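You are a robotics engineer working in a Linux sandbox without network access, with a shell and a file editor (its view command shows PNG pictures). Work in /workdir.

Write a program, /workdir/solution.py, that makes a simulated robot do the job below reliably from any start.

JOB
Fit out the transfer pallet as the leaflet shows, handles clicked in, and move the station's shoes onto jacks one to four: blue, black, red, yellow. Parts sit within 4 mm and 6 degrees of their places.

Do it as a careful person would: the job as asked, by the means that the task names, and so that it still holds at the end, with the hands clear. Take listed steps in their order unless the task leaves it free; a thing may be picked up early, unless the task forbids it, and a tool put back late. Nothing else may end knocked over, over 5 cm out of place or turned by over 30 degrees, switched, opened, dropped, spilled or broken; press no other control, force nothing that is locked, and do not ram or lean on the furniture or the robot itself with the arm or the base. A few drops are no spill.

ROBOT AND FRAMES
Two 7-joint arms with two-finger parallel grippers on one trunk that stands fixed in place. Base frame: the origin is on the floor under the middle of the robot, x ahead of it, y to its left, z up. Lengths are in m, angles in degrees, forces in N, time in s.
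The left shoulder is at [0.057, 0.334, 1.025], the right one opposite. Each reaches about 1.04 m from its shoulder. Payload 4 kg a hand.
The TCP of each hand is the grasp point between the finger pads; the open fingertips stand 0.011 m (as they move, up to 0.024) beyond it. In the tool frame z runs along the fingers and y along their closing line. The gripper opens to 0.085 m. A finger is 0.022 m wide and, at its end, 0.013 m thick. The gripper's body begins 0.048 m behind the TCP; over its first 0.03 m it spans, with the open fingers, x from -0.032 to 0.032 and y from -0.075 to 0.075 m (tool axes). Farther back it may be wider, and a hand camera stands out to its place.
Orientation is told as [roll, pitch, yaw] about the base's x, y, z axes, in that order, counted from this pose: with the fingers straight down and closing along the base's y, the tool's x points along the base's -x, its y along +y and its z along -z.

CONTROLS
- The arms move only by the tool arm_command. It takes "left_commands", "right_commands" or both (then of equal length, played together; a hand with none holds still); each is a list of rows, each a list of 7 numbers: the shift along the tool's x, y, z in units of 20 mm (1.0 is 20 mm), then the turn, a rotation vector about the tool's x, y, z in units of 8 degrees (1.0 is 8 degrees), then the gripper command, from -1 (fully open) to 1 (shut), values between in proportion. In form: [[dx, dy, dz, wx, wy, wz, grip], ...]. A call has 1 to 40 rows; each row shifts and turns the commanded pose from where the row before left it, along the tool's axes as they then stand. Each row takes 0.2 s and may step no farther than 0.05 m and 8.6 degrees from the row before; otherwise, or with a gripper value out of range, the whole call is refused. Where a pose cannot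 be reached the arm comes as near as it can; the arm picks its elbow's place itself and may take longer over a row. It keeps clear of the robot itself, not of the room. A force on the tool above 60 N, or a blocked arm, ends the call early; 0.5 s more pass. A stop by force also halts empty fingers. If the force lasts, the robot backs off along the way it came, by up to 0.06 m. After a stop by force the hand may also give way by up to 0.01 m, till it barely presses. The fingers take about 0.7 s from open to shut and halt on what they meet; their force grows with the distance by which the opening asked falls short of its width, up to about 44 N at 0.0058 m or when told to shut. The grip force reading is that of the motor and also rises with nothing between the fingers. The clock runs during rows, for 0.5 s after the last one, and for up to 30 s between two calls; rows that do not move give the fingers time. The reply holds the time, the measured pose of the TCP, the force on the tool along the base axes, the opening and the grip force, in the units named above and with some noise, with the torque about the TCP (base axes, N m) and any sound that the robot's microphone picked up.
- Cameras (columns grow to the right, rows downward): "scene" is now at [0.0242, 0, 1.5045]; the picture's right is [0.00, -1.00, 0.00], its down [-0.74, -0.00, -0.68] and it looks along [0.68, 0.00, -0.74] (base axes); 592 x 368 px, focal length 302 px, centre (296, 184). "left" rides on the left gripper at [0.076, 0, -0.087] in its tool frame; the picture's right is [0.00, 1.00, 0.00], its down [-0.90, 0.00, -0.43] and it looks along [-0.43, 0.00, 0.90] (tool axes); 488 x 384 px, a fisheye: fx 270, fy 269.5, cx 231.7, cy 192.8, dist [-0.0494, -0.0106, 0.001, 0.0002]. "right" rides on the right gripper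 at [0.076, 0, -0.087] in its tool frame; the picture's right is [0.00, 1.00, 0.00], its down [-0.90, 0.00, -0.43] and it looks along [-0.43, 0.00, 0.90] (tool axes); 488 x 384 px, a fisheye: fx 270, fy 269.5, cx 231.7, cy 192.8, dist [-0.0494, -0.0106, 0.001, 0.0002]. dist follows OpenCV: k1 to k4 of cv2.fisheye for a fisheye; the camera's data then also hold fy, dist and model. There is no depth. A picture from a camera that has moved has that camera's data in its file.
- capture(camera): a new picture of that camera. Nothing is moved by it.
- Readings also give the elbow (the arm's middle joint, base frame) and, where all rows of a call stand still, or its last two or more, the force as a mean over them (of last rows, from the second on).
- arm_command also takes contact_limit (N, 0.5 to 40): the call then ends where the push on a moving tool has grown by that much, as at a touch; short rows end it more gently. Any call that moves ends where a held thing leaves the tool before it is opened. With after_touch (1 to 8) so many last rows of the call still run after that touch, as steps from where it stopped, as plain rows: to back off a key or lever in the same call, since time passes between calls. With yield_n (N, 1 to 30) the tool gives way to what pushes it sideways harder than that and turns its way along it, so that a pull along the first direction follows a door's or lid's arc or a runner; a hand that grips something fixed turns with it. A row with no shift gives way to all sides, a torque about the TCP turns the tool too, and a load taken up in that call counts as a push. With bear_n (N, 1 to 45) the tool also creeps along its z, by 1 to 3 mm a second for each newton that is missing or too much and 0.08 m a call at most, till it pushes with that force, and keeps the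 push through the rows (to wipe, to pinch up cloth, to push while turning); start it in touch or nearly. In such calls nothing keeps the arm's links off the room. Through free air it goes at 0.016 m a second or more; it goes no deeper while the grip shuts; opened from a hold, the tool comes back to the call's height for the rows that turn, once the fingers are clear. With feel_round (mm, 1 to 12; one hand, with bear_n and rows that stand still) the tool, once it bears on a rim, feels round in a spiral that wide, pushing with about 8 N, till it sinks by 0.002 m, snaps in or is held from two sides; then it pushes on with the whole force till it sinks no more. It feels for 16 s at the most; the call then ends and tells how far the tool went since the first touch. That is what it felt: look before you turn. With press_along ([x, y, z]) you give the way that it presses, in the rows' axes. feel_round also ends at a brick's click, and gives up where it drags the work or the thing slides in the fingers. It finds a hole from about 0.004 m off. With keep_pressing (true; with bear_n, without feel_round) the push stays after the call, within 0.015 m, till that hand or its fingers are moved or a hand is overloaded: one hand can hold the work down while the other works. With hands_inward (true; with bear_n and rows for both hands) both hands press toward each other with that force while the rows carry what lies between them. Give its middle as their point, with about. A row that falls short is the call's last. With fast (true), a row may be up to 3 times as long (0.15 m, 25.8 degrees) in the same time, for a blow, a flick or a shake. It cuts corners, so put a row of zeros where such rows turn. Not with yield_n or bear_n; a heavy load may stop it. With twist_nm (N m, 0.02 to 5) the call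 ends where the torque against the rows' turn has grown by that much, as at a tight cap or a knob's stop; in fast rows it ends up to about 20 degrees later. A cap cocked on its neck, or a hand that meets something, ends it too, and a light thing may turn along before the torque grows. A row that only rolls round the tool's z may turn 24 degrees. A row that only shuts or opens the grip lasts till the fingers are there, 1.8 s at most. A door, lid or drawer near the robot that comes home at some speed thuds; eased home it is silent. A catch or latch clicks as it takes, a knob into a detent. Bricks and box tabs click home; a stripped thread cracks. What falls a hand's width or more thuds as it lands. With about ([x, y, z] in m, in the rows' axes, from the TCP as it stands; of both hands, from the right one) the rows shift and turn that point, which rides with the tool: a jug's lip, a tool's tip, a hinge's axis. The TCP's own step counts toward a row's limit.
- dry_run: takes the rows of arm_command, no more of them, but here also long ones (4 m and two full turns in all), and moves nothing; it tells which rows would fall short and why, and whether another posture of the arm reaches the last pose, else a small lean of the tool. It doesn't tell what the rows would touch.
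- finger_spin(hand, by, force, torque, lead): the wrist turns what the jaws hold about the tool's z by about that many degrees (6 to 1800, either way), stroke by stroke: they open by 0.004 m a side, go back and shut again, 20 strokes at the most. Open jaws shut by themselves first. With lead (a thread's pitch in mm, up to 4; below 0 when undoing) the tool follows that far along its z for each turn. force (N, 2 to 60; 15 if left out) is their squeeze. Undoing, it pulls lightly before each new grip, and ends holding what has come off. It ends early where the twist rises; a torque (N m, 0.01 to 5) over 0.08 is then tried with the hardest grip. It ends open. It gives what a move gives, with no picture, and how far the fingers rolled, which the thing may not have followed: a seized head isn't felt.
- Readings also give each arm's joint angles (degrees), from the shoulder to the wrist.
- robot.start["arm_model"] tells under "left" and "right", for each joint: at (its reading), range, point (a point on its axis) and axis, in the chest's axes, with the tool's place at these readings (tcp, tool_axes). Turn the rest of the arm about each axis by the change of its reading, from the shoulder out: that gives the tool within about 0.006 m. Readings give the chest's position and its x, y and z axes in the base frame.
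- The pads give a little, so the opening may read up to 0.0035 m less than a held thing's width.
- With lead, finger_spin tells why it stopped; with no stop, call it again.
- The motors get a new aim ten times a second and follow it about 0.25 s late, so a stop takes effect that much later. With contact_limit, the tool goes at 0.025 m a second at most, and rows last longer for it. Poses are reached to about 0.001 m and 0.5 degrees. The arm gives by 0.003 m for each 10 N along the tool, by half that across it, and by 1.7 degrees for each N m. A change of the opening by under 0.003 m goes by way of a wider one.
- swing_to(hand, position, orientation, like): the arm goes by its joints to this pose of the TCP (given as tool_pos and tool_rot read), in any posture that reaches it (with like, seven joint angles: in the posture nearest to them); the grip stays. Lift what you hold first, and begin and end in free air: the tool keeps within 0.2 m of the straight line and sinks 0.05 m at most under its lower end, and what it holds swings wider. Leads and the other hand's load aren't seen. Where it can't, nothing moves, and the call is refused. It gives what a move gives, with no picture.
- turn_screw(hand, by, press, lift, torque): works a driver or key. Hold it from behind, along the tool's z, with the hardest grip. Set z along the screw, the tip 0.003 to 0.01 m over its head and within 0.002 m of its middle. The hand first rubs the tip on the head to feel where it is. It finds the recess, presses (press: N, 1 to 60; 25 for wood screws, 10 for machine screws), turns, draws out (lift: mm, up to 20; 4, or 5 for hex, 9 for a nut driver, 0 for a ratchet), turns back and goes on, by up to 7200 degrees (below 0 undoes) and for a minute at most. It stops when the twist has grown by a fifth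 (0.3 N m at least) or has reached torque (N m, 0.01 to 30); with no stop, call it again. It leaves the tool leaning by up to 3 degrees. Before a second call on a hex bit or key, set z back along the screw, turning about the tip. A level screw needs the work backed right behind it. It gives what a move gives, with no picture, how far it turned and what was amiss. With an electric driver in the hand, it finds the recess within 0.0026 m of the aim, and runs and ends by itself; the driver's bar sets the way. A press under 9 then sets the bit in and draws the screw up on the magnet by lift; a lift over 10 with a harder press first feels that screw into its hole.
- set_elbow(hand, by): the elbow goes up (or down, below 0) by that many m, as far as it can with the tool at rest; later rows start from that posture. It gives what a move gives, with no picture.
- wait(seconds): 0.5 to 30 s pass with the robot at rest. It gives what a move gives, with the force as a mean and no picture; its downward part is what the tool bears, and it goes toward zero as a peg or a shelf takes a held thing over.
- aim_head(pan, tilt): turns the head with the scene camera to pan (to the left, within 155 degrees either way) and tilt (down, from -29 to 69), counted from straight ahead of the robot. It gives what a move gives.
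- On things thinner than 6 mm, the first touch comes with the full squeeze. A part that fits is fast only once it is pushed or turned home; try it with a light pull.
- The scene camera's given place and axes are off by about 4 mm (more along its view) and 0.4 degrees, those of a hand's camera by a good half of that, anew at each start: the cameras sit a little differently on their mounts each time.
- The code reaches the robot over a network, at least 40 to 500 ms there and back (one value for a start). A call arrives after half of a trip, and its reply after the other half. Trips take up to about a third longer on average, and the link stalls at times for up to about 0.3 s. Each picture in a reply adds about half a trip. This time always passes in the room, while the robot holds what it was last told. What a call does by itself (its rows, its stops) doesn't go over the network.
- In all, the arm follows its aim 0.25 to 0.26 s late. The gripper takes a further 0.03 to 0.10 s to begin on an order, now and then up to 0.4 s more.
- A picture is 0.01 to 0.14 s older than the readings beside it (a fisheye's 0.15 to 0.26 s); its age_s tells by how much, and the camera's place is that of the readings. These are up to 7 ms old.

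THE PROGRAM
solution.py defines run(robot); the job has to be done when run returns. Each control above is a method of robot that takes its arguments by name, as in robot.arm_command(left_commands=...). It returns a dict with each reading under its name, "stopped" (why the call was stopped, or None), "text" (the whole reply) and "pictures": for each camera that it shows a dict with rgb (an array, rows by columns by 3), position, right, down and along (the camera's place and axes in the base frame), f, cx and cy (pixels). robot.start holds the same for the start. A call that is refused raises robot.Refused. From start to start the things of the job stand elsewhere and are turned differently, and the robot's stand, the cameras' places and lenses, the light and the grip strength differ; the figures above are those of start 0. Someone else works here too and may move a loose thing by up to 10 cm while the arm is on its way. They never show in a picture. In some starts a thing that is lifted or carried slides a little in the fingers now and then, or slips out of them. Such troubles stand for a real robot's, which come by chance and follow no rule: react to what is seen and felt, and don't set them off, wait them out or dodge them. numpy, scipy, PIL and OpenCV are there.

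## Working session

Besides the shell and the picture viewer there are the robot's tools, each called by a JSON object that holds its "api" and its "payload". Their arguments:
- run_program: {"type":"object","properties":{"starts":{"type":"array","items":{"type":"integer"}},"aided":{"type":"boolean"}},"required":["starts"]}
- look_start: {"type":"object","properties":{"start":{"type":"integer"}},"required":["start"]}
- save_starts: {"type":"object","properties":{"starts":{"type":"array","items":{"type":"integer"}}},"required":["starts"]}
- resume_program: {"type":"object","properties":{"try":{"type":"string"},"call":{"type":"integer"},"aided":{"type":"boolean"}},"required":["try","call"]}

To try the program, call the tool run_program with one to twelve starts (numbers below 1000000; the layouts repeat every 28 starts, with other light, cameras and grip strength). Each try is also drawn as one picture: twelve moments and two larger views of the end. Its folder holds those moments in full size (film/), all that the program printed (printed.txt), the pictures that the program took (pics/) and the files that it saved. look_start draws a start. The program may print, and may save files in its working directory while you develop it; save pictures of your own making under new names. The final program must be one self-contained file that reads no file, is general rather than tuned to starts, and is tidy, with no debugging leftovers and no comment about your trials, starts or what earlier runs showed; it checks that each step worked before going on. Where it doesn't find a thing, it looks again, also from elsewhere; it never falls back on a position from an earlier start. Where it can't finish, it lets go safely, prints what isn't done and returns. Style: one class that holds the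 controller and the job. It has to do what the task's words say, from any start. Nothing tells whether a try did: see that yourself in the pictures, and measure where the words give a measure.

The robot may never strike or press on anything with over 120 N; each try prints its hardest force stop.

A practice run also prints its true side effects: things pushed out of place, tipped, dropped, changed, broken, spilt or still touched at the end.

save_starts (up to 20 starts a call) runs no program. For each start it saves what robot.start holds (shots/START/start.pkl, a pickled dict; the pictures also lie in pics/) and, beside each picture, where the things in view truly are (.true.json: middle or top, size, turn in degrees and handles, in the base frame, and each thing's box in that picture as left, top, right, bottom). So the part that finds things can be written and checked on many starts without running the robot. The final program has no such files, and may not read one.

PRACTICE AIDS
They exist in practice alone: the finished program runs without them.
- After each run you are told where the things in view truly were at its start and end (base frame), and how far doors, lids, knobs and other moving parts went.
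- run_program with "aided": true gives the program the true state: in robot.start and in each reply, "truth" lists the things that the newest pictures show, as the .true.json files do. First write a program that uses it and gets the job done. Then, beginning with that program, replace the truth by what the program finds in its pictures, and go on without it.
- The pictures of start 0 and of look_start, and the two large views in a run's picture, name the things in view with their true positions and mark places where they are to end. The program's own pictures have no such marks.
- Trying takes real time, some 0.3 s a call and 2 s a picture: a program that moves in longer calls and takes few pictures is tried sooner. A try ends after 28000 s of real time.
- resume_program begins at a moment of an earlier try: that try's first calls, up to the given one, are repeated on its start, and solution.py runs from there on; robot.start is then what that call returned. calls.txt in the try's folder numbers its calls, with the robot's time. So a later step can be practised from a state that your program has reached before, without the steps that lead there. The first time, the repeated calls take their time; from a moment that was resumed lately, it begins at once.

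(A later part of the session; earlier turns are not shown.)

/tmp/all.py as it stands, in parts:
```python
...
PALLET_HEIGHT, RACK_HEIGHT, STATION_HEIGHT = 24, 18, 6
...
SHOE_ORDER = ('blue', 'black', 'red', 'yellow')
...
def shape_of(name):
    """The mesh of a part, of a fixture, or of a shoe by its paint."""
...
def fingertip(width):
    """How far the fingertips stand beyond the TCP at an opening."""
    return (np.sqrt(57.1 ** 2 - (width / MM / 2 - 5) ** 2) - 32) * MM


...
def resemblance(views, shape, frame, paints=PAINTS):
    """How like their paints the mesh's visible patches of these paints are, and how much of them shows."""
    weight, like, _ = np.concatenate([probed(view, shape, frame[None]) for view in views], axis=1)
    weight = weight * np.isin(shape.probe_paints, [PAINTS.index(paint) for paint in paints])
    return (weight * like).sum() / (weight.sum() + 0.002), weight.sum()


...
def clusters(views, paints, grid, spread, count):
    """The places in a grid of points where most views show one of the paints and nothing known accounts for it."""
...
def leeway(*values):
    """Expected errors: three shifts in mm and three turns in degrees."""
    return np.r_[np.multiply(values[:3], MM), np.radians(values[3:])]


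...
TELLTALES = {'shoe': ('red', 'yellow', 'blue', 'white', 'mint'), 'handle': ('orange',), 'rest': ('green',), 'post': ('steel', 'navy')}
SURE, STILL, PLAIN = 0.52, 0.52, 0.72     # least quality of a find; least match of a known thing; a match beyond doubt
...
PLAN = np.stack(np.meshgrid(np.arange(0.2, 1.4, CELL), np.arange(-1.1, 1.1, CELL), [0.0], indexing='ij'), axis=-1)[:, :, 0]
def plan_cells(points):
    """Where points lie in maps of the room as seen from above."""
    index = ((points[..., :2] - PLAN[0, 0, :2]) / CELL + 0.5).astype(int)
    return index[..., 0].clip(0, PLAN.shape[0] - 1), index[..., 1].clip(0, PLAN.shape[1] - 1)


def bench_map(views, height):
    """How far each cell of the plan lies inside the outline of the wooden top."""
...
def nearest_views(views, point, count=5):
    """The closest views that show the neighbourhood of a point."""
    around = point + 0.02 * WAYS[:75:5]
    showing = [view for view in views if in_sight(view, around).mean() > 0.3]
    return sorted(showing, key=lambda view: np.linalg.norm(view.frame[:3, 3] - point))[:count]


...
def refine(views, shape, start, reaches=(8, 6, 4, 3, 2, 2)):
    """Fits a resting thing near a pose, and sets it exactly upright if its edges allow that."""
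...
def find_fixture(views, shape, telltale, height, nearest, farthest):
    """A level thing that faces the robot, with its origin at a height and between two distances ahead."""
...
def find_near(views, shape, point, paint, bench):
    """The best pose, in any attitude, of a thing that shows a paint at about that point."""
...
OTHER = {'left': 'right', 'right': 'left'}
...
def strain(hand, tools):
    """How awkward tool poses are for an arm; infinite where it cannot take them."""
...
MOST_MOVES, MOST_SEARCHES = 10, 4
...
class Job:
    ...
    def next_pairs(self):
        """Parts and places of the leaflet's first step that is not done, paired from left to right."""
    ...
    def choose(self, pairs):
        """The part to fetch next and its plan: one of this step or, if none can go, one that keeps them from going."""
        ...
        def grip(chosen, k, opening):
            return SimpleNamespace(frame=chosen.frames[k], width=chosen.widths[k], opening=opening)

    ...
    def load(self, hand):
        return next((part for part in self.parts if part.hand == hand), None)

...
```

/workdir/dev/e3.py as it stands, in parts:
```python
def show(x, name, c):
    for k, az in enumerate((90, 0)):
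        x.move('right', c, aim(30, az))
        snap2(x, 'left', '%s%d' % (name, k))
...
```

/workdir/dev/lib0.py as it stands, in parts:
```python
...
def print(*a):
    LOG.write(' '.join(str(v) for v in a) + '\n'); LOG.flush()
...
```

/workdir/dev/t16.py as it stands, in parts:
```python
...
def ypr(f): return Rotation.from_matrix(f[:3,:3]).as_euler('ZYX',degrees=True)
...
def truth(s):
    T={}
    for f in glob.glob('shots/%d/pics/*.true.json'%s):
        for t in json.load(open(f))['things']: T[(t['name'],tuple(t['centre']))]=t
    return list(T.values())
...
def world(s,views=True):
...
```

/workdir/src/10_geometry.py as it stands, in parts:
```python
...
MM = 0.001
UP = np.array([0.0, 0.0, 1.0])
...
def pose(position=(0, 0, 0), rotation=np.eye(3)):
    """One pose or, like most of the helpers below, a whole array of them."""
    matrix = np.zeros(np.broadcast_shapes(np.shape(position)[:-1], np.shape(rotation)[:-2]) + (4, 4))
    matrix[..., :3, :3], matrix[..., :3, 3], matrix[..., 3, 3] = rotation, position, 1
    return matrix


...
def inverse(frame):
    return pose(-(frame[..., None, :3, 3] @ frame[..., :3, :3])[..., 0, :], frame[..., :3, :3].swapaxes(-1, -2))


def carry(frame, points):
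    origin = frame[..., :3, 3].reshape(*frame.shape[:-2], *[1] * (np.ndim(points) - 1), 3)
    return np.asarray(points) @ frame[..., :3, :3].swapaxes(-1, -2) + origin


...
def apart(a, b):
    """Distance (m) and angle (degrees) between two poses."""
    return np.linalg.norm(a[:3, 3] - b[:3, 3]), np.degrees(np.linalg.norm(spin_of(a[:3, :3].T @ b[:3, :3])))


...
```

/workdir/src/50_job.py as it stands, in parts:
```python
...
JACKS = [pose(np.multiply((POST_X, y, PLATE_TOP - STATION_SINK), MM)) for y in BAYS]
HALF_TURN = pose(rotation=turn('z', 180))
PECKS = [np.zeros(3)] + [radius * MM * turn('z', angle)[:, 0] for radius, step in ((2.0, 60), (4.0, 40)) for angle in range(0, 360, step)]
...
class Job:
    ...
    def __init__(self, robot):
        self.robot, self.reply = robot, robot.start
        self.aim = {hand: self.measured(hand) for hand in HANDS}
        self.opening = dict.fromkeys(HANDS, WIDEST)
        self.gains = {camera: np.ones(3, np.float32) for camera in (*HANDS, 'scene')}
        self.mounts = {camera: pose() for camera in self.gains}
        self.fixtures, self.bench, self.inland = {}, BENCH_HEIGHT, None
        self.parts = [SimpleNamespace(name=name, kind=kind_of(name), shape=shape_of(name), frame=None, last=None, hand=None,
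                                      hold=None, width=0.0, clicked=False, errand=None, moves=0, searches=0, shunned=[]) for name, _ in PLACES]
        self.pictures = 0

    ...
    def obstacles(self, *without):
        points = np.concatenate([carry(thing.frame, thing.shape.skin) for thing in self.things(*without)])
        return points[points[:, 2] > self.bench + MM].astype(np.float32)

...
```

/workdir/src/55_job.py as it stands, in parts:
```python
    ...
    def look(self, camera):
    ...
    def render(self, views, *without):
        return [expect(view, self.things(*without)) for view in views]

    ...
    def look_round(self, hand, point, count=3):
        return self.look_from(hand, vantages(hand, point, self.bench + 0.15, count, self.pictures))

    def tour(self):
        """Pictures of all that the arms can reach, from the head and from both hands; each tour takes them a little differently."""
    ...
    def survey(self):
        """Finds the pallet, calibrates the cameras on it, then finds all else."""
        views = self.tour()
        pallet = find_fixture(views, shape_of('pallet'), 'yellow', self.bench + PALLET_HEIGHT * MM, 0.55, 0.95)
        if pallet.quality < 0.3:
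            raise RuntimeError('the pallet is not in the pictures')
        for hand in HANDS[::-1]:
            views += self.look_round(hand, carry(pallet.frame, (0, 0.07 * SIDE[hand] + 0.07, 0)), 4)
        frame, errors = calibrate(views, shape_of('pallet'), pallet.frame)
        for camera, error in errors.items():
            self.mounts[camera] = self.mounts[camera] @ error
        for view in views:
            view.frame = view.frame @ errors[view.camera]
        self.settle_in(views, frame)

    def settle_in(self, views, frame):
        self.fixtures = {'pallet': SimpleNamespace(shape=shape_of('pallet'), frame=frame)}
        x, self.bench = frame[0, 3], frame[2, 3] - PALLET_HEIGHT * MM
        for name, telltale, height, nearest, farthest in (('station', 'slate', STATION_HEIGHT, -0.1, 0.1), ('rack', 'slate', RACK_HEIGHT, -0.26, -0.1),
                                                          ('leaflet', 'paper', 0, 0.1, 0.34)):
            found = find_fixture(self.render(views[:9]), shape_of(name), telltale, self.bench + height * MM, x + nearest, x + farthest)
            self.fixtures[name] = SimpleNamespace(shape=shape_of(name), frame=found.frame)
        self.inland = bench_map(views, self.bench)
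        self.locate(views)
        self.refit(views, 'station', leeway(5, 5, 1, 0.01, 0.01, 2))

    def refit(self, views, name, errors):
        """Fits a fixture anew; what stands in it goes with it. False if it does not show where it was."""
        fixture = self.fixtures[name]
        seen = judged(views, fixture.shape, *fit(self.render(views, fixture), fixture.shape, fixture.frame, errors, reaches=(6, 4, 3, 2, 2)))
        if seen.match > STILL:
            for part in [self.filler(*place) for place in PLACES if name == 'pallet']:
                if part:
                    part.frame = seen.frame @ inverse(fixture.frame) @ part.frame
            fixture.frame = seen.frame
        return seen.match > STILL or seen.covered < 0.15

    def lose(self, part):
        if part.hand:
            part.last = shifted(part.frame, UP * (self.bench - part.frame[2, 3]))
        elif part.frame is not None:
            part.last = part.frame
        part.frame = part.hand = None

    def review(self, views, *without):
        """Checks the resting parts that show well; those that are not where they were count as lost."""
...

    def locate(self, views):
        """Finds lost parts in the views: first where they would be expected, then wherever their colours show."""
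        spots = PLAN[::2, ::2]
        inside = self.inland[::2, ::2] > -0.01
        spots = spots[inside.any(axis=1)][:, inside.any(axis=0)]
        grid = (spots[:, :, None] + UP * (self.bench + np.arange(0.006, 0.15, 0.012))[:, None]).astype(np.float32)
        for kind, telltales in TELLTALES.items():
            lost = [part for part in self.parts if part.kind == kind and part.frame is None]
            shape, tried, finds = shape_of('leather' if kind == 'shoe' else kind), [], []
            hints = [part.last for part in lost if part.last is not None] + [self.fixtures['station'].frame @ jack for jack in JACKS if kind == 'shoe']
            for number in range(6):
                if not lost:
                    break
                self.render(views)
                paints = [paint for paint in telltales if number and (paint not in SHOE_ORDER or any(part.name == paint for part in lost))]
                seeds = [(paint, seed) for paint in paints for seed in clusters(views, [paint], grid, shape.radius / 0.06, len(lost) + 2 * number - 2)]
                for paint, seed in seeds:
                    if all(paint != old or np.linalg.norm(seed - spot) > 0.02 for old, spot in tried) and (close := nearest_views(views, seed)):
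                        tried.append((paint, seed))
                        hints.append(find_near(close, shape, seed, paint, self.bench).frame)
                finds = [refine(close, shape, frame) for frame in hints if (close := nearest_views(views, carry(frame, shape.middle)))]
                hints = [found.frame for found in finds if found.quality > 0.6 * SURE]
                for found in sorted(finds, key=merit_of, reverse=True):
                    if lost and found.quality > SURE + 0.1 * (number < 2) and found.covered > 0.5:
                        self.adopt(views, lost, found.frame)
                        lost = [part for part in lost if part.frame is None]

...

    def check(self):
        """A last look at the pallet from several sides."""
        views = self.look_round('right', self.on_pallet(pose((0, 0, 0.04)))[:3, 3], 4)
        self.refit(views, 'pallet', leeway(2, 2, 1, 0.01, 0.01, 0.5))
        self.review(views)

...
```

```bash
cd /workdir && cat dev/build.py dev/common.py dev/draw.py dev/t16.py dev/t12.py dev/t17.py dev/s1.py; ls runs runs/010_start1 runs/010_start1/* | head -80
```

```text
import sys,glob; sys.path.insert(0,'/workdir/dev')
from common import text
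fs=sorted(glob.glob('/workdir/src/*.py'))
open('/workdir/solution.py','w').write('\n'.join(text(f) for f in fs+['/workdir/dev/'+a for a in sys.argv[1:]]))
import sys,glob,pickle,os,json,time
def text(f):
    s=open(f).read()
    if '@@SHOE@@' in s: s=s.replace('@@SHOE@@',open('/workdir/dev/shoe_table.txt').read().rstrip())
    return s
def srcs(*names):
    g=sys._getframe(1).f_globals
    src='\n'.join(text(f) for f in sorted(glob.glob('/workdir/src/*.py')) if not names or any(n in f for n in names))
    open('/tmp/all.py','w').write(src); exec(compile(src,'/tmp/all.py','exec'),g)
    exec(compile(open('/workdir/dev/draw.py').read(),'draw.py','exec'),g)
def load(f): return pickle.load(open(f,'rb'))
np.set_printoptions(precision=2,suppress=True,linewidth=200)
def draw(v,shape,frame,k=3,reach=3,full=False,im=None):
    m=edge_matches(v,shape,frame,reach)
    px=project(v,carry(frame,shape.vertices)); lo=np.maximum(px.min(0)-12,0).astype(int); hi=np.maximum((px.max(0)+12).astype(int),lo+4)
    lo=np.minimum(lo,np.array(v.image.shape[1::-1])-4)
    if full: lo=np.zeros(2,int); hi=np.array([9999,9999])
    if im is None: im=cv2.resize(np.clip(v.image,0,255).astype(np.uint8)[lo[1]:hi[1],lo[0]:hi[0]],None,fx=k,fy=k,interpolation=cv2.INTER_CUBIC)
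    if m:
        for p,w in zip(project(v,m.points),m.weight):
            cv2.circle(im,tuple(((p-lo+0.5)*k-0.5).round().astype(int)),1 if k>1.2 else 0,(0,255,255) if w>0.3 else (255,0,255),-1)
    return im
def sheet(ims,W=1800):
    rows=[[]]
    for i in ims:
        i=i[:,:W]
        if sum(a.shape[1] for a in rows[-1])+i.shape[1]>W: rows.append([])
        rows[-1].append(i)
    out=[]
    for r in rows:
        h=max(a.shape[0] for a in r); a=np.hstack([np.pad(a,((0,h-a.shape[0]),(0,0),(0,0))) for a in r]); out.append(np.pad(a,((0,0),(0,W-a.shape[1]),(0,0))))
    return np.vstack(out)
def save(im,n='a'): cv2.imwrite('/workdir/view/%s.png'%n,im[...,::-1])

def rawview(p,gain=np.ones(3,np.float32)):
    v=develop(p,gain); v.camera=h=p['camera']
    cam=pose(p['position'],Rotation.from_matrix(np.array([p['right'],p['down'],p['along']]).T).as_matrix())
    tools=dict(p['measured'])
    if h in tools:
        t=cam@inverse(CAMERA); t[:3,3]=(t[:3,3]+tools[h][:3,3])/2; tools[h]=t; cam=t@CAMERA
    v.frame=v.raw=cam; v.hands=[(hand_shape(round(p['width'][a]*1000)),tools[a]) for a in tools]; v.truth=p.get('truth'); return v
PAL=np.array([(160,130,92),(60,0,60),(255,0,0),(255,128,0),(255,255,0),(0,160,0),(120,255,200),(0,0,255),(0,0,0),(70,70,90),(200,200,220),(128,128,128),(255,255,255)],np.float32)
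def classes(v):
    c=v.colours[:13].astype(np.float32).copy(); c[1]=110; c[11]*=0.9; c[8]*=1.02; return PAL[c.argmax(0)].astype(np.uint8)
def rgb(v): return np.clip(v.image,0,255).astype(np.uint8)
import sys; sys.path.insert(0,'dev')
from common import *
srcs()
def ypr(f): return Rotation.from_matrix(f[:3,:3]).as_euler('ZYX',degrees=True)
class R: start={h+k:v for h in HANDS for k,v in (('_tool_pos',[0,0,1]),('_tool_rot',[0,0,0]))}
def truth(s):
    T={}
    for f in glob.glob('shots/%d/pics/*.true.json'%s):
        for t in json.load(open(f))['things']: T[(t['name'],tuple(t['centre']))]=t
    return list(T.values())
def go(s):
    T=time.time(); V=[rawview(load('runs/010_start%d/v%02d.pkl'%(s,k))) for k in (0,1,5,6,7,8,9,2,4,3,10,11,12)]
    j=Job(R); j.render(V)
    p=find_fixture(V[:7], shape_of('pallet'), 'yellow',0.764,0.55,0.95)
    P,M=calibrate(V,shape_of('pallet'),p.frame); print(s,'pallet q %.2f'%p.quality,P[:3,3]*1000,time.time()-T)
    for v in V: v.frame=v.raw@M[v.camera]
    ad=j.adopt
    def adopt(views,lost,frame):
        n=len(j.things()); c=nearest_views(views,carry(frame,lost[0].shape.middle)); f=refine(c,shape_of('leather' if lost[0].kind=='shoe' else lost[0].kind),frame); ad(views,lost,frame)
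        if len(j.things())>n:
            p=[p for p in lost if p.frame is not None][0]; mid=carry(frame,p.shape.middle); t=min((t for t in truth(s) if p.kind in t['name']),key=lambda t:np.linalg.norm(mid-t['centre']))
            if p.kind=='post' or f.quality<0.56 or np.abs(mid-t['centre']).max()>0.002: print('   %-7s q %.2f like %.2f ag %.2f cov %.1f'%(p.name,f.quality,f.like,f.agreeing,f.covered),(mid-t['centre'])*1000,ypr(frame).round(),t['yaw'],t['tilt'],'%.0fs'%(time.time()-T))
    j.adopt=adopt
    global refine
    r0=refine; seen=[]
    def rf(views,shape,frame,**k):
        f=r0(views,shape,frame,**k); kind=[n for n in ('leather','handle','rest','post') if shape_of(n) is shape][0].replace('leather','shoe')
        d=min(np.linalg.norm(carry(f.frame,shape.middle)-t['centre']) for t in TR if kind in t['name']); seen.append((kind,d,f)); return f
    TR=truth(s); refine=rf
    j.settle_in(V,P); refine=r0
    for k in TELLTALES:
        for lo,hi in ((0.006,0.03),(0.03,9)):
            c=sorted([x for x in seen if x[0]==k and lo<x[1]<hi and x[2].covered>0.5],key=lambda x:-x[2].quality)[:1]
            for _,d,f in c: print('   false',k,'%d mm q %.2f like %.2f ag %.2f cov %.1f'%(d*1000,f.quality,f.like,f.agreeing,f.covered),f.frame[:3,3])
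    print(*[(n,((f.frame[:3,3]-P[:3,3])*1000).round().tolist(),float(ypr(f.frame)[0].round(1))) for n,f in j.fixtures.items()][1:])
    print('   lost',[p.name for p in j.parts if p.frame is None],time.time()-T)
    pickle.dump(({n:f.frame for n,f in j.fixtures.items()},[p.frame for p in j.parts],j.inland,j.bench,M),open('dev/world%d.pkl'%s,'wb'))
if __name__=='__main__':
    for s in sys.argv[1:]: go(int(s))
def world(s,views=True):
    F,P,inl,b,M=load('dev/world%d.pkl'%s); j=Job(R); j.inland,j.bench,j.mounts=inl,b,M
    j.fixtures={n:SimpleNamespace(shape=shape_of(n),frame=f) for n,f in F.items()}
    for p,f in zip(j.parts,P): p.frame=f
    if not views: return j
    V=[rawview(load('runs/010_start%d/v%02d.pkl'%(s,k))) for k in range(13)]
    for v in V: v.frame=v.raw@M[v.camera]
    j.render(V); return j,V
import json,glob,numpy as np
for s in range(28):
    T={}
    for f in glob.glob('shots/%d/pics/*.true.json'%s):
        for t in json.load(open(f))['things']: T[(t['name'],tuple(t['centre']))]=t
    T=list(T.values())
    y0=max(t['centre'][1] for t in T if 'handle' in t['name'])+0.01
    f=lambda t:'(%d,%d,y%d%s)'%(t['centre'][0]*1000,t['centre'][1]*1000,t['yaw'],',t%d'%t['tilt'] if t['tilt'] else '')
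    print(s,'y0 %.3f'%y0,'shoes',*[f(t) for t in T if 'shoe' in t['name'] and t['centre'][2]<0.82],'| posts',*['(%d,%d)'%(t['centre'][0]*1000,t['centre'][1]*1000) for t in T if 'post' in t['name']],'| rests',*['(%d,%d)'%(t['centre'][0]*1000,t['centre'][1]*1000) for t in T if 'rest' in t['name']])
import sys; sys.path.insert(0,'dev')
import t16
from t16 import *
V=[rawview(load('runs/010_start%d/v%02d.pkl'%(14,k))) for k in (0,1,5,6,7,8,9)]; j=Job(R); j.render(V); sh=shape_of('pallet')
j0=t16.judged
def jd(v,s,f,a):
    r=j0(v,s,f,a); print(f[:3,3],ypr(f)[0].round(),'like %.2f ag %.2f q %.2f cov %.1f'%(r.like,r.agreeing,r.quality,r.covered),'%.2f'%resemblance(v,s,f,['yellow'])[0],evidence(v,s,f[None])); return r
t16.judged=jd
find_fixture(V,sh,'yellow',0.764,0.55,0.95)
for n in ('pallet','rest','post','handle','red','station'): s=shape_of(n); print(n,{PAINTS[k]:int((s.probe_paints==k).sum()) for k in set(s.probe_paints)})
import pickle
LOG=open('log.txt','w')
def log(*a): LOG.write(' '.join(str(v) for v in a)+'\n'); LOG.flush()
class J:
    def __init__(s,robot):
        s.robot=robot; s.reply=robot.start; s.aim={h:s.measured(h) for h in HANDS}; s.grip={h:-1.0 for h in HANDS}; s.n=0
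    def measured(s,h): return pose(s.reply[h+'_tool_pos'],turn('xyz',*s.reply[h+'_tool_rot'])@np.diag([-1.,1,-1]))
    def send(s,h,poses,**kw):
        for i in range(0,len(poses),40):
            rows=[]
            for p in poses[i:i+40]:
                st=inverse(s.aim[h])@p; rows.append([*map(float,st[:3,3]/0.02),*map(float,np.degrees(spin_of(st[:3,:3]))/8),s.grip[h]]); s.aim[h]=p
            s.reply=s.robot.arm_command(**{h+'_commands':rows},**kw)
            extra=[l for l in s.reply['text'].split('\n') if not l.startswith(('t:','left_','right_','chest','head','left joints','right joints','stops so'))]
            log(h,s.reply['t'],np.round(s.aim[h][:3,3],3),'err %.1f mm %.2f deg'%(apart(s.aim[h],s.measured(h))[0]*1000,apart(s.aim[h],s.measured(h))[1]),np.round(posture(h,s.aim[h]),2),s.reply[h+'_joint angles'],s.reply[h+'_wrist_force'],*extra)
            if s.reply['stopped'] or 'out of reach' in s.reply['text']: s.aim[h]=s.measured(h); return False
        return True
    def go(s,h,goal):
        p=sweep(s.aim[h],goal)
        tw=np.unwrap(np.r_[SIDE[h]*s.reply[h+'_joint angles'][6],posture(h,p)[3]],period=360)[-1]
        return s.send(h,[within_reach(h,q) for q in sweep(s.aim[h],goal,-360*round(tw/360))])
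    def look(s,cam):
        s.reply=s.robot.wait(seconds=0.5); rep=s.robot.capture(camera=cam); p=dict(rep['pictures'][cam])
        if cam in HANDS:
            d=inverse(s.aim[cam])@s.measured(cam); log('  settled',np.round(d[:3,3]*1000,1),np.round(np.degrees(spin_of(d[:3,:3])),2))
        p.update(camera=cam,truth=rep.get('truth'),aim=dict(s.aim),measured={h:s.measured(h) for h in HANDS},width={h:s.reply[h+'_gripper_width'] for h in HANDS})
        pickle.dump(p,open('v%02d.pkl'%s.n,'wb')); s.n+=1; return p
def home(h): return pose((0.42,0.58*SIDE[h],1.08),pointing(30,30*SIDE[h]))
def run(robot):
    j=J(robot)
    for h in HANDS: j.go(h,home(h))
    p=j.look('scene')
    c=np.array([0.76,0.01+max(t['centre'][1] for t in p['truth'] if 'handle' in t['name']),0.764])
    for h in HANDS[::-1]:
        for d,R,dist in TOUR[h]:
            j.go(h,looking_at(c+d,R,dist)); j.look(h)
        j.go(h,home(h))
TOUR={'right':[((-0.17,-0.17,0),pointing(20),0.32),((-0.02,-0.08,0),pointing(40,-50,-20),0.27),((0,0,0),pointing(20,0,0),0.2),((-0.02,0.05,0),pointing(45,80),0.27),((-0.17,0.12,0),pointing(20),0.32)],
 'left':[((-0.17,0.70,0),pointing(20),0.32),((0.02,0.62,0),pointing(30),0.35),((-0.17,0.40,0),pointing(20),0.32),((0.02,0.33,0),pointing(30),0.35),((-0.02,0.14,0),pointing(25,-30,100),0.27),((0,0.10,0),pointing(55,-80),0.27),((-0.02,0.14,0),pointing(25,-10,-70),0.27)]}
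runs/010_start1/calls.txt
runs/010_start1/film.png
runs/010_start1/log.txt
runs/010_start1/printed.txt
runs/010_start1/solution.py
runs/010_start1/v00.pkl
runs/010_start1/v01.pkl
runs/010_start1/v02.pkl
runs/010_start1/v03.pkl
runs/010_start1/v04.pkl
runs/010_start1/v05.pkl
runs/010_start1/v06.pkl
runs/010_start1/v07.pkl
runs/010_start1/v08.pkl
runs/010_start1/v09.pkl
runs/010_start1/v10.pkl
runs/010_start1/v11.pkl
runs/010_start1/v12.pkl

runs:
002_start1
004_start0
005_start0
006_start0
007_start0
010_start1
010_start11
010_start14
010_start2
010_start3
010_start8

runs/010_start1:
calls.txt
film
film.png
log.txt
pics
printed.txt
solution.py
v00.pkl
v01.pkl
v02.pkl
v03.pkl
v04.pkl
v05.pkl
v06.pkl
v07.pkl
v08.pkl
v09.pkl
v10.pkl
v11.pkl
v12.pkl

runs/010_start1/film:
00_0s.png
01_6s.png
02_12s.png
03_19s.png
04_27s.png
05_33s.png
06_40s.png
07_45s.png
08_51s.png
09_62s.png
10_68s.png
11_73s.png

runs/010_start1/pics:
000_left.json
000_left.png
000_right.json
000_right.png
000_scene.json
000_scene.png
006_scene.json
006_scene.png
009_right.json
009_right.png
013_right.json
```

View /workdir/start0/pics/000_scene.png

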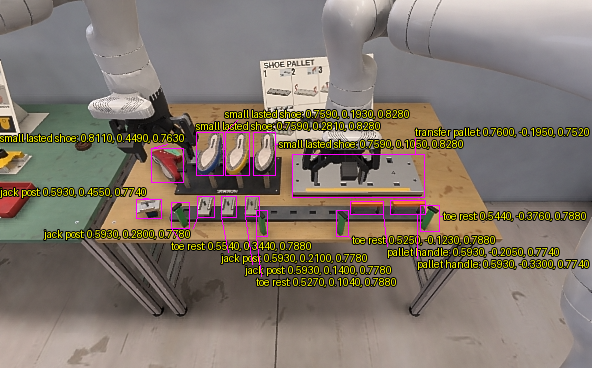

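```bash
cd /workdir && python3 - <<'EOF'
import re
s=open('src/55_job.py').read()
a=s.index("    def settle_in(self, views, frame):"); b=s.index("    def refit(self")
s=s[:a]+'''    def settle_in(self, views, frame):
        self.fixtures = {'pallet': SimpleNamespace(shape=shape_of('pallet'), frame=frame)}
        x, self.bench = frame[0, 3], frame[2, 3] - PALLET_HEIGHT * MM
        self.inland = bench_map(views, self.bench)
        for kinds in (['shoe'], TELLTALES):
            for name, (telltale, height, nearest, farthest) in FIXTURES.items():
                wide = self.render(views[:9], self.fixtures.get(name))
                found = find_fixture(wide, shape_of(name), telltale, self.bench + height * MM, x + nearest, x + farthest)
                self.fixtures[name] = SimpleNamespace(shape=shape_of(name), frame=found.frame)
            self.locate(views, kinds)
        self.refit(views, 'station', leeway(5, 5, 1, 0.01, 0.01, 2))

'''+s[b:]
a=s.index("    def locate(self, views):"); b=s.index("    def check(self")
s=s[:a]+'''    def locate(self, views, kinds=TELLTALES):
        """Finds lost parts in the views: first where they would be expected, then wherever their colours show."""
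        inside = self.inland[::2, ::2] > -0.01
        spots = PLAN[::2, ::2][inside.any(axis=1)][:, inside.any(axis=0)]
        grid = (spots[:, :, None] + UP * (self.bench + np.arange(0.006, 0.15, 0.012))[:, None]).astype(np.float32)
        for kind in kinds:
            shape, tried = shape_of('leather' if kind == 'shoe' else kind), []
            hints = [part.last for part in self.lost(kind) if part.last is not None]
            hints += [self.fixtures['station'].frame @ jack for jack in JACKS if kind == 'shoe']
            for number in range(5):
                names = [part.name for part in self.lost(kind)]
                if not names:
                    break
                self.render(views)
                paints = [paint for paint in TELLTALES[kind] if number and (paint not in SHOE_ORDER or paint in names)]
                seeds = [(paint, seed) for paint in paints for seed in clusters(views, [paint], grid, shape.radius / 0.06, len(names) + 2 * number - 2)]
                for paint, seed in seeds:
                    if all(paint != old or np.linalg.norm(seed - spot) > 0.02 for old, spot in tried) and (close := nearest_views(views, seed)):
                        tried.append((paint, seed))
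                        hints.append(find_near(close, shape, seed, paint, self.bench).frame)
                finds = [refine(close, shape, frame) for frame in hints if (close := nearest_views(views, carry(frame, shape.middle)))]
                hints = [found.frame for found in sorted(finds, key=merit_of, reverse=True) if found.quality > 0.6 * SURE]
                hints = [frame for frame in hints if self.plausible(shape, frame) and not self.adopt(views, kind, shape, frame, SURE + 0.1 * (number < 2))]
            for part, frame in zip(self.lost(kind), hints):
                part.hunch = frame

    def lost(self, kind):
        return [part for part in self.parts if part.kind == kind and part.frame is None]

    def plausible(self, shape, frame):
        """Whether a thing could rest at a pose: on the bench or on something else, and not inside it."""
        points = carry(frame, shape.skin)
        gaps = cKDTree(self.obstacles()).query(points, distance_upper_bound=0.01)[0]
        lowest = points[:, 2].min() - self.bench
        return (self.inland[plan_cells(carry(frame, shape.middle))] > -0.015 and lowest > -0.006
                and min(lowest, gaps.min()) < 0.006 and (gaps < 0.004).mean() < 0.4)

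    def adopt(self, views, kind, shape, frame, bar):
        """Gives a find of some quality to the lost part that it looks like."""
        lost = self.lost(kind)
        close = self.render(nearest_views(views, carry(frame, shape.middle))) if lost else []
        if not close:
            return False
        found = refine(close, shape, frame, reaches=(3, 2))
        if kind == 'shoe':
            colour = max(SHOE_ORDER, key=lambda name: resemblance(close, shape_of(name), frame, [name])[0] - 0.15 * (name == 'black'))
            lost = [part for part in lost if part.name == colour]
        if not lost or found.quality < bar or found.covered < 0.9:
            return False
        part = min(lost, key=lambda part: np.inf if part.last is None else apart(part.last, frame)[0])
        part.clicked = part.clicked and apart(part.last, frame)[0] < 0.004
        part.frame, part.searches = found.frame, 0
        return True

    def search(self, part):
        """Looks for a part where it was last or where something like it has shown and, if that has failed, everywhere."""
        part.searches += 1
        if part.hunch is None or part.searches % 2 == 0:
            views = self.tour()
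        else:
            point = carry(part.hunch, part.shape.middle)
            views = self.look_round('left' if point[1] > 0.03 else 'right', point, 4) + [self.look('scene')]
        self.review(views)
        self.locate(views)

'''+s[b:]
s=s.replace("        part.frame = part.hand = None\n","        part.frame, part.hand, part.hunch = None, None, part.last\n")
s=s.replace("if pallet.quality < 0.3:","if pallet.quality < 0.35:")
open('src/55_job.py','w').write(s)
s=open('src/50_job.py').read()
s=s.replace("frame=None, last=None, hand=None,\n","frame=None, last=None, hunch=None, hand=None,\n")
s=s.replace("HALF_TURN = pose(","""FIXTURES = {'station': ('slate', STATION_HEIGHT, -0.1, 0.1), 'rack': ('slate', RACK_HEIGHT, -0.26, -0.1),
            'leaflet': ('paper', 0, 0.1, 0.34)}     # telltale paint, height of the origin, range of x from the pallet's
HALF_TURN = pose(""")
open('src/50_job.py','w').write(s)

s=open('dev/t16.py').read()
a=s.index("    def adopt(views,lost,frame):"); b=s.index("    j.adopt=adopt")
s=s[:a]+'''    def adopt(views,kind,shape,frame,bar):
        lost=j.lost(kind); c=j.render(nearest_views(views,carry(frame,shape.middle))) if lost else []; f=c and refine(c,shape,frame); ok=ad(views,kind,shape,frame,bar)
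        if ok:
            p=[p for p in lost if p.frame is not None][0]; mid=carry(frame,p.shape.middle); t=min((t for t in truth(s) if p.kind in t['name']),key=lambda t:np.linalg.norm(mid-t['centre']))
            if f.quality<0.58 or np.abs(mid-t['centre']).max()>0.002: print('   %-7s q %.2f like %.2f ag %.2f cov %.1f'%(p.name,f.quality,f.like,f.agreeing,f.covered),(mid-t['centre'])*1000,ypr(frame).round(),t['yaw'],t['tilt'],'%.0fs'%(time.time()-T))
        return ok
'''+s[b:]
s=s.replace("and x[2].covered>0.5]","and x[2].covered>0.9 and j.plausible(shape_of(k.replace('shoe','leather')),x[2].frame)]")
open('dev/t16.py','w').write(s)
EOF
export OMP_NUM_THREADS=1; (python3 dev/t16.py 1 2 3 > /tmp/a.txt 2>&1 &  python3 dev/t16.py 8 11 14 > /tmp/b.txt 2>&1; wait); cat /tmp/a.txt /tmp/b.txt
```

```text
1 pallet q 0.45 [ 760.44 -245.22  763.02] 7.528087377548218
   black   q 0.55 like 0.86 ag 0.52 cov 2.9 [ 0.52 -0.65 -0.09] [ 0. -0. -0.] 180.0 0 46s
   rest    q 0.56 like 0.81 ag 0.41 cov 2.8 [ 1.41 -1.34  0.3 ] [106.   0.  -0.] -172.0 0 69s
   false shoe 20 mm q 0.45 like 0.75 ag 0.34 cov 2.8 [0.79 0.14 0.77]
   false shoe 44 mm q 0.46 like 0.86 ag 0.30 cov 1.7 [0.79 0.23 0.77]
   false post 173 mm q 0.20 like 0.57 ag 0.12 cov 4.6 [ 0.54 -0.08  0.75]
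('station', [-1.0, 430.0, -18.0], -0.4) ('rack', [-166.0, 194.0, -7.0], -0.1) ('leaflet', [172.0, 143.0, -23.0], 0.5)
   lost ['rest'] 84.76407670974731
2 pallet q 0.56 [ 760.08 -344.73  763.17] 5.833144187927246
   red     q 0.56 like 0.73 ag 0.48 cov 5.4 [-0.14 -0.34  0.55] [116.  11. -81.] -64.0 81 40s
   rest    q 0.58 like 0.80 ag 0.62 cov 3.8 [ 0.55 -0.22  1.03] [22.  0. -0.] -69.0 0 69s
   post    q 0.67 like 0.98 ag 0.49 cov 4.4 [-0.28  0.62 -2.01] [-108.   -0.    0.] 162.0 0 86s
   false shoe 381 mm q 0.38 like 0.69 ag 0.20 cov 1.3 [ 1.02 -0.41  0.78]
   false post 211 mm q 0.07 like 0.53 ag 0.08 cov 1.8 [ 0.64 -0.3   0.76]
('station', [-1.0, 430.0, -17.0], -0.2) ('rack', [-167.0, 198.0, -7.0], 0.0) ('leaflet', [168.0, 186.0, -23.0], -8.0)
   lost [] 87.39358305931091
3 pallet q 0.52 [ 760.66 -245.18  763.87] 12.328975439071655
   post    q 0.70 like 0.98 ag 0.64 cov 4.0 [-0.06  0.79 -2.26] [ 0. -0. -0.] -90.0 0 140s
   false shoe 14 mm q 0.53 like 0.80 ag 0.41 cov 2.0 [0.81 0.16 0.77]
   false shoe 46 mm q 0.40 like 0.80 ag 0.23 cov 1.9 [0.79 0.23 0.77]
   false post 493 mm q 0.54 like 0.99 ag 0.17 cov 0.9 [ 1.04 -0.18  0.75]
('station', [-1.0, 430.0, -18.0], -0.5) ('rack', [-167.0, 192.0, -8.0], -0.0) ('leaflet', [229.0, 144.0, -23.0], 10.3)
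   lost [] 147.5176293849945
8 pallet q 0.50 [ 760.2  -245.52  762.98] 7.469796419143677
   rest    q 0.55 like 0.71 ag 0.56 cov 2.5 [-0.08 -0.98 -1.02] [166.  -0.  -0.] -106.0 0 64s
   post    q 0.71 like 0.94 ag 0.59 cov 5.0 [ 0.24 -0.16 -2.48] [159.   0.   0.] -112.0 0 73s
   post    q 0.68 like 0.95 ag 0.55 cov 3.9 [ 0.02  0.14 -2.86] [68. -0.  0.] 159.0 0 73s
   false shoe 28 mm q 0.13 like 0.50 ag 0.12 cov 3.2 [0.68 0.04 0.77]
   false shoe 426 mm q 0.33 like 0.69 ag 0.14 cov 1.0 [ 1.06 -0.34  0.81]
   false rest 94 mm q -0.10 like 0.17 ag 0.12 cov 1.4 [ 0.61 -0.28  0.74]
   false post 504 mm q 0.57 like 0.96 ag 0.29 cov 1.6 [ 1.01 -0.31  0.75]
('station', [-1.0, 431.0, -18.0], -0.5) ('rack', [-166.0, 197.0, -7.0], -0.0) ('leaflet', [202.0, 136.0, -23.0], 0.3)
   lost [] 74.43168878555298
11 pallet q 0.43 [ 760.1  -245.18  762.71] 5.537770509719849
   black   q 0.57 like 0.89 ag 0.55 cov 3.1 [-0.06  0.11 -1.29] [ 0. -0. -0.] 180.0 0 42s
   rest    q 0.57 like 0.76 ag 0.50 cov 3.2 [ 0.2   0.27 -1.81] [-148.    0.    0.] 123.0 0 70s
   post    q 0.67 like 0.93 ag 0.52 cov 4.1 [ 0.59  0.8  -2.95] [134.  -0.  -0.] 44.0 0 79s
   post    q 0.67 like 0.95 ag 0.53 cov 3.6 [-0.69 -0.34 -3.32] [-71.  -0.  -0.] 18.0 0 79s
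   post    q 0.65 like 0.88 ag 0.57 cov 3.9 [ 0.01  0.82 -2.45] [-147.    0.   -0.] -57.0 0 80s
   post    q 0.75 like 0.97 ag 0.64 cov 2.8 [ 0.55  0.77 -2.51] [-100.    0.    0.] 170.0 0 84s
   false shoe 22 mm q 0.48 like 0.77 ag 0.38 cov 2.1 [0.79 0.16 0.75]
   false shoe 36 mm q 0.45 like 0.79 ag 0.27 cov 1.8 [0.77 0.19 0.75]
   false rest 96 mm q 0.08 like 0.45 ag 0.21 cov 1.4 [0.61 0.13 0.74]
   false post 59 mm q 0.65 like 0.89 ag 0.58 cov 1.1 [0.51 0.02 0.79]
('station', [-2.0, 432.0, -18.0], -0.5) ('rack', [-167.0, 195.0, -6.0], 0.0) ('leaflet', [159.0, 304.0, -24.0], -5.2)
   lost [] 85.00804734230042
14 pallet q 0.58 [ 759.55 -245.24  762.29] 8.152079820632935
   post    q 0.69 like 0.99 ag 0.61 cov 4.1 [ 0.11  0.33 -2.41] [180.   0.   0.] -90.0 0 116s
   false shoe 362 mm q 0.39 like 0.70 ag 0.17 cov 1.1 [ 1.05 -0.12  0.74]
   false post 531 mm q 0.49 like 0.90 ag 0.18 cov 1.9 [ 1.05 -0.24  0.76]
('station', [-1.0, 430.0, -17.0], -0.4) ('rack', [-167.0, 205.0, -7.0], -0.0) ('leaflet', [234.0, 168.0, -24.0], 3.4)
   lost [] 117.32690691947937
```

```bash
cd /workdir && cat > dev/t18.py <<'EOF'
import sys; sys.path.insert(0,'dev')
from t16 import *
def desc(hand,tool):
    z=tool[:3,2]; return 'tilt %.0f az %.0f str %.1f'%(np.degrees(np.arccos(-z[2])),np.degrees(np.arctan2(z[1],z[0])),strain(hand,tool))
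def gdesc(g): return 'at %s z %s w %.0f o %.0f'%((carry(g.frame,(0,0,fingertip(g.width)))*1000).round(),g.frame[:3,2].round(1),g.width*1000,g.opening*1000)
def dry(j,verbose=True):
    out=[]; total=0
    for _ in range(60):
        T=time.time()
        held=[p for p in j.parts if p.hand]
        if held:
            p=held[0]; goals,clear=p.errand; p.moves+=0.5; plan=j.plan(p,goals if p.moves<MOST_MOVES else [],clear_of=clear)
            if not np.isfinite(plan.cost): out.append('%s ABANDON'%p.name); p.hand=None; p.frame=p.last; p.moves=99; continue
            if plan.taking:
                if verbose: print('      hand-over cost %.1f'%plan.cost,gdesc(plan.taking),'|',desc(p.hand,plan.target@inverse(p.hold)),'|',desc(OTHER[p.hand],plan.target@plan.taking.frame),'%.1fs'%(time.time()-T))
                p.hand=OTHER[p.hand]; p.hold=inverse(plan.taking.frame); p.width=plan.taking.width; p.frame=plan.target; out.append('H')
            else:
                if verbose: print('      put on',plan.target.base,plan.target.frame[:3,3],'cost %.1f'%plan.cost,desc(p.hand,plan.target.frame@inverse(p.hold)),'rel %.0f'%(plan.release*1000),'%.1fs'%(time.time()-T))
                p.hand=None; p.frame=plan.target.frame; p.clicked=True; out.append({'pallet':'.','station':'S',None:'B'}[plan.target.base])
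        elif pairs:=j.next_pairs():
            p,plan=j.choose(pairs); p.moves+=1
            if not np.isfinite(plan.cost): out.append(' %s NOPLAN'%p.name); p.moves=99; print(p.name,'NO PLAN',p.frame[:3,3]); continue
            if verbose: print(p.name,p.frame[:3,3],plan.hand,'cost %.1f'%plan.cost,gdesc(plan.grip),desc(plan.hand,p.frame@plan.grip.frame),'%.1fs'%(time.time()-T))
            p.last=p.frame; p.hand=plan.hand; p.hold=inverse(plan.grip.frame); p.width=plan.grip.width; out.append(' %s%s%.0f'%(p.name[:3],plan.hand[0].upper(),plan.cost))
        else: break
    return ''.join(out)
if __name__=='__main__':
    for s in sys.argv[1:]: print(s,dry(world(int(s),False)))
EOF
export OMP_NUM_THREADS=1; timeout 550 python3 dev/t18.py 2
```

```text
handle [ 0.59 -0.48  0.74] right cost 0.4 at [ 5.  0. 36.] z [ 0.3  0.  -1. ] w 14 o 40 tilt 15 az -90 str 0.4 2.1s
      put on pallet [ 0.76 -0.54  0.75] cost 0.0 tilt 15 az -0 str 0.0 rel 40 0.0s
rest [ 0.63 -0.29  0.74] right cost 5.4 at [ 9. -0. 76.] z [ 0.5  0.  -0.9] w 30 o 56 tilt 30 az -106 str 0.7 10.7s
      put on None [0.63 0.26 0.74] cost 4.4 tilt 30 az 45 str 0.0 rel 56 6.9s
handle [ 0.59 -0.35  0.74] left cost 5.7 at [15.  0. 46.] z [-0.7  0.  -0.7] w 14 o 40 tilt 45 az -90 str 0.5 0.8s
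      put on pallet [ 0.76 -0.15  0.75] cost 3.6 tilt 45 az 0 str 0.3 rel 24 0.0s
post [0.55 0.12 0.74] right cost 0.6 at [-5.  0. 30.] z [-0.3  0.  -1. ] w 36 o 64 tilt 15 az 129 str 0.4 4.7s
      put on pallet [ 0.82 -0.39  0.75] cost 0.2 tilt 15 az -0 str 0.2 rel 64 0.0s
post [ 0.55 -0.1   0.74] right cost 1.6 at [-2.  0. 44.] z [-0.5  0.  -0.9] w 36 o 64 tilt 30 az 72 str 0.5 3.8s
      put on pallet [ 0.82 -0.48  0.75] cost 0.5 tilt 30 az -0 str 0.2 rel 64 0.0s
post [0.57 0.28 0.74] right cost 7.2 at [-2.  0. 49.] z [ 0.7  0.  -0.7] w 36 o 64 tilt 45 az 72 str 1.0 3.8s
      put on None [ 0.64 -0.22  0.74] cost 4.8 tilt 45 az 90 str 0.1 rel 64 1.3s
post [ 0.64 -0.22  0.74] right cost 0.7 at [ 3.  0. 37.] z [ 0.3  0.  -1. ] w 36 o 64 tilt 15 az 90 str 0.4 2.1s
      put on pallet [ 0.82 -0.3   0.75] cost 0.2 tilt 15 az -0 str 0.1 rel 64 0.0s
post [0.66 0.33 0.74] left cost 8.2 at [ 2. -0. 50.] z [-0.5  0.  -0.9] w 36 o 64 tilt 30 az 63 str 0.5 1.7s
      put on None [ 0.64 -0.22  0.74] cost 5.6 tilt 30 az -90 str 0.6 rel 64 1.5s
post [ 0.64 -0.22  0.74] right cost 1.0 at [ 3.  0. 37.] z [ 0.3  0.  -1. ] w 36 o 64 tilt 15 az 90 str 0.4 0.3s
      put on pallet [ 0.82 -0.21  0.75] cost 0.5 tilt 15 az -0 str 0.3 rel 52 0.0s
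rest [0.63 0.26 0.74] right cost 1.2 at [ 9. -0. 76.] z [ 0.5  0.  -0.9] w 30 o 56 tilt 30 az 45 str 0.0 0.3s
      put on pallet [ 0.7  -0.21  0.75] cost 0.8 tilt 30 az -0 str 0.7 rel 56 0.0s
rest [ 0.63 -0.12  0.74] right cost 0.3 at [ 0. -0. 74.] z [ 0.  0. -1.] w 30 o 56 tilt 0 az 160 str 0.1 0.6s
      put on pallet [ 0.7  -0.3   0.75] cost 0.0 tilt 0 az -85 str 0.0 rel 56 0.0s
rest [ 0.52 -0.35  0.74] right cost 0.4 at [ 0.  5. 67.] z [ 0.   0.3 -1. ] w 12 o 40 tilt 15 az 112 str 0.1 0.4s
      put on pallet [ 0.7  -0.39  0.75] cost 0.3 tilt 15 az 90 str 0.2 rel 40 0.0s
rest [ 0.55 -0.39  0.74] right cost 0.3 at [ 0. -0. 74.] z [ 0.  0. -1.] w 30 o 56 tilt 0 az -20 str 0.0 0.4s
      put on pallet [ 0.7  -0.48  0.75] cost 0.0 tilt 0 az -85 str 0.0 rel 56 0.0s
blue [0.82 0.13 0.79] right cost 4.6 at [-9. -1. 68.] z [ 0.5  0.2 -0.8] w 43 o 68 tilt 33 az 27 str 0.8 5.4s
      put on pallet [ 0.82 -0.21  0.8 ] cost 0.1 tilt 33 az 27 str 0.0 rel 68 0.0s
black [ 0.82 -0.05  0.78] right cost 0.6 at [-3. -1. 57.] z [ 0.5  0.  -0.9] w 44 o 68 tilt 30 az 0 str 0.1 1.1s
      put on pallet [ 0.82 -0.3   0.8 ] cost 0.1 tilt 30 az -0 str 0.0 rel 68 0.0s
red [0.76 0.35 0.76] left cost 11.8 at [-112.    1.   68.] z [ 0.  1. -0.] w 35 o 44 tilt 15 az -105 str 1.1 6.7s
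      hand-over cost 5.6 at [-3.  3. 49.] z [ 0.3  0.2 -0.9] w 46 o 72 | tilt 41 az -66 str 0.0 | tilt 44 az 67 str 0.9 5.4s
      put on pallet [ 0.82 -0.39  0.8 ] cost 0.5 tilt 20 az 44 str 0.4 rel 72 0.0s
yellow [0.82 0.04 0.79] right cost 1.1 at [-3. -1. 57.] z [ 0.5  0.  -0.9] w 44 o 68 tilt 30 az 0 str 0.7 0.7s
      put on pallet [ 0.82 -0.48  0.8 ] cost 0.2 tilt 30 az -0 str 0.0 rel 68 0.0s
2  hanR0. resR5B hanL6. posR1. posR2. posR7B posR1. posL8B posR1. resR1. resR0. resR0. resR0. bluR5. blaR1. redL12H. yelR1.
```

```bash
cd /workdir && head -20 runs/010_start1/calls.txt; cat runs/010_start1/printed.txt | head -30; head -12 runs/010_start1/log.txt; df -h /workdir | tail -1; python3 - <<'EOF'
import pickle
p=pickle.load(open('/workdir/runs/010_start1/v03.pkl','rb'))
for t in p['truth']: print(t)
EOF
```

```text
1 6.2 s arm_command
2 12.3 s arm_command
3 13.5 s wait
4 13.7 s capture
5 15.7 s arm_command
6 16.9 s wait
7 17.1 s capture
8 19.4 s arm_command
9 20.6 s wait
10 20.8 s capture
11 22.7 s arm_command
12 24.0 s wait
13 24.2 s capture
14 27.2 s arm_command
15 28.4 s wait
16 28.6 s capture
17 31.9 s arm_command
18 33.1 s wait
19 33.3 s capture
20 37.5 s arm_command
left 6.2 [0.42 0.58 1.08] err 3.5 mm 0.20 deg [ 0.43 -4.91 42.29  9.37] [-33.0, -1.9, 5.1, 110.1, -6.0, 42.3, 11.4] [-0.4, -0.2, -0.6]
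right 12.3 [ 0.42 -0.58  1.08] err 3.3 mm 0.54 deg [ 0.43  4.91 42.29 -9.37] [-55.5, -1.2, -17.0, 109.6, -7.0, 42.1, 11.9] [-0.1, 0.3, 0.1]
right 15.7 [ 0.554 -0.415  0.977] err 3.8 mm 0.32 deg [  0.47   6.19  40.34 -15.81] [-35.1, 20.9, -30.3, 101.9, 11.9, 40.7, 0.3] [-0.8, -0.2, 0.1]
  settled [0.7 0.9 3.4] [-0.17 -0.2   0.19]
right 19.4 [ 0.686 -0.25   0.904] err 4.1 mm 0.65 deg [  0.56 -49.59  54.76  85.27] [39.3, 47.0, 26.5, 81.0, 26.9, 45.9, -70.5] [-0.1, -0.3, 1.1]
  settled [-0.2 -1.7  3.6] [-0.22 -0.2   0.12]
right 22.7 [ 0.722 -0.245  0.857] err 3.0 mm 0.28 deg [ 0.58 -5.12 37.25 12.62] [4.0, 46.2, -8.1, 77.2, 14.5, 38.0, -18.8] [0.8, 0.4, -0.3]
  settled [-0.5  0.5  2.6] [ 0.03 -0.2   0.19]
right 27.2 [ 0.722 -0.296  0.896] err 2.5 mm 0.10 deg [   0.66   46.07   77.61 -110.87] [-35.2, 71.1, -59.5, 52.4, 10.2, 69.3, 84.1] [-0.2, 0.3, -0.1]
  settled [-2.4  1.  -0.9] [-0.08  0.    0.28]
right 31.9 [ 0.554 -0.125  0.977] err 2.6 mm 0.28 deg [  0.5  -13.12  45.56  36.08] [30.9, 22.1, 4.7, 96.1, 10.2, 44.3, -33.2] [-0.1, -0.3, 0.0]
  settled [-1.7  1.8  0.7] [-0.07 -0.1   0.19]
/dev/vda        252G  1.7G   80G   3% /
{'name': 'jack post', 'centre': [0.545, 0.23, 0.774], 'size': [0.036, 0.068, 0.067], 'yaw': -175.0, 'tilt': 0, 'foot_top_z': [0.74, 0.807]}
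{'name': 'toe rest', 'centre': [0.551, -0.088, 0.788], 'size': [0.03, 0.012, 0.097], 'yaw': 168.0, 'tilt': 0, 'foot_top_z': [0.74, 0.837]}
{'name': 'jack post', 'centre': [0.67, 0.437, 0.774], 'size': [0.036, 0.068, 0.067], 'yaw': -92.0, 'tilt': 0, 'foot_top_z': [0.74, 0.807]}
{'name': 'toe rest', 'centre': [0.539, -0.216, 0.788], 'size': [0.03, 0.012, 0.097], 'yaw': -82.0, 'tilt': 0, 'foot_top_z': [0.74, 0.837]}
{'name': 'jack post', 'centre': [0.551, 0.411, 0.774], 'size': [0.036, 0.068, 0.067], 'yaw': -124.0, 'tilt': 0, 'foot_top_z': [0.74, 0.807]}
{'name': 'toe rest', 'centre': [0.546, -0.385, 0.788], 'size': [0.03, 0.012, 0.097], 'yaw': -113.0, 'tilt': 0, 'foot_top_z': [0.74, 0.837]}
{'name': 'jack post', 'centre': [0.593, 0.09, 0.778], 'size': [0.036, 0.068, 0.067], 'yaw': -90.0, 'tilt': 0, 'foot_top_z': [0.744, 0.811]}
{'name': 'toe rest', 'centre': [0.555, -0.051, 0.788], 'size': [0.03, 0.012, 0.097], 'yaw': -172.0, 'tilt': 0, 'foot_top_z': [0.74, 0.837]}
{'name': 'small lasted shoe', 'centre': [0.763, 0.381, 0.774], 'size': [0.182, 0.064, 0.087], 'yaw': -104.0, 'tilt': 26, 'foot_top_z': [0.695, 0.853]}
{'name': 'small lasted shoe', 'centre': [0.759, 0.231, 0.828], 'size': [0.182, 0.064, 0.087], 'yaw': 180.0, 'tilt': 0, 'foot_top_z': [0.784, 0.872]}
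{'name': 'small lasted shoe', 'centre': [0.759, 0.143, 0.828], 'size': [0.182, 0.064, 0.087], 'yaw': 180.0, 'tilt': 0, 'foot_top_z': [0.784, 0.872]}
{'name': 'small lasted shoe', 'centre': [0.759, 0.055, 0.828], 'size': [0.182, 0.064, 0.087], 'yaw': 180.0, 'tilt': 0, 'foot_top_z': [0.784, 0.872]}
{'name': 'pallet handle', 'centre': [0.593, -0.255, 0.774], 'size': [0.014, 0.096, 0.061], 'yaw': 0.0, 'tilt': 0, 'foot_top_z': [0.744, 0.805]}
{'name': 'pallet handle', 'centre': [0.593, -0.38, 0.774], 'size': [0.014, 0.096, 0.061], 'yaw': 0.0, 'tilt': 0, 'foot_top_z': [0.744, 0.805]}
{'name': 'transfer pallet', 'centre': [0.76, -0.245, 0.752], 'size': [0.43, 0.184, 0.024], 'yaw': -90.0, 'tilt': 0, 'foot_top_z': [0.74, 0.764]}
{'name': 'leaflet', 'centre': [1.02, -0.101, 0.873], 'size': [0.42, 0.193, 0.265], 'yaw': -90.0, 'tilt': 0, 'foot_top_z': [0.74, 1.005]}
```

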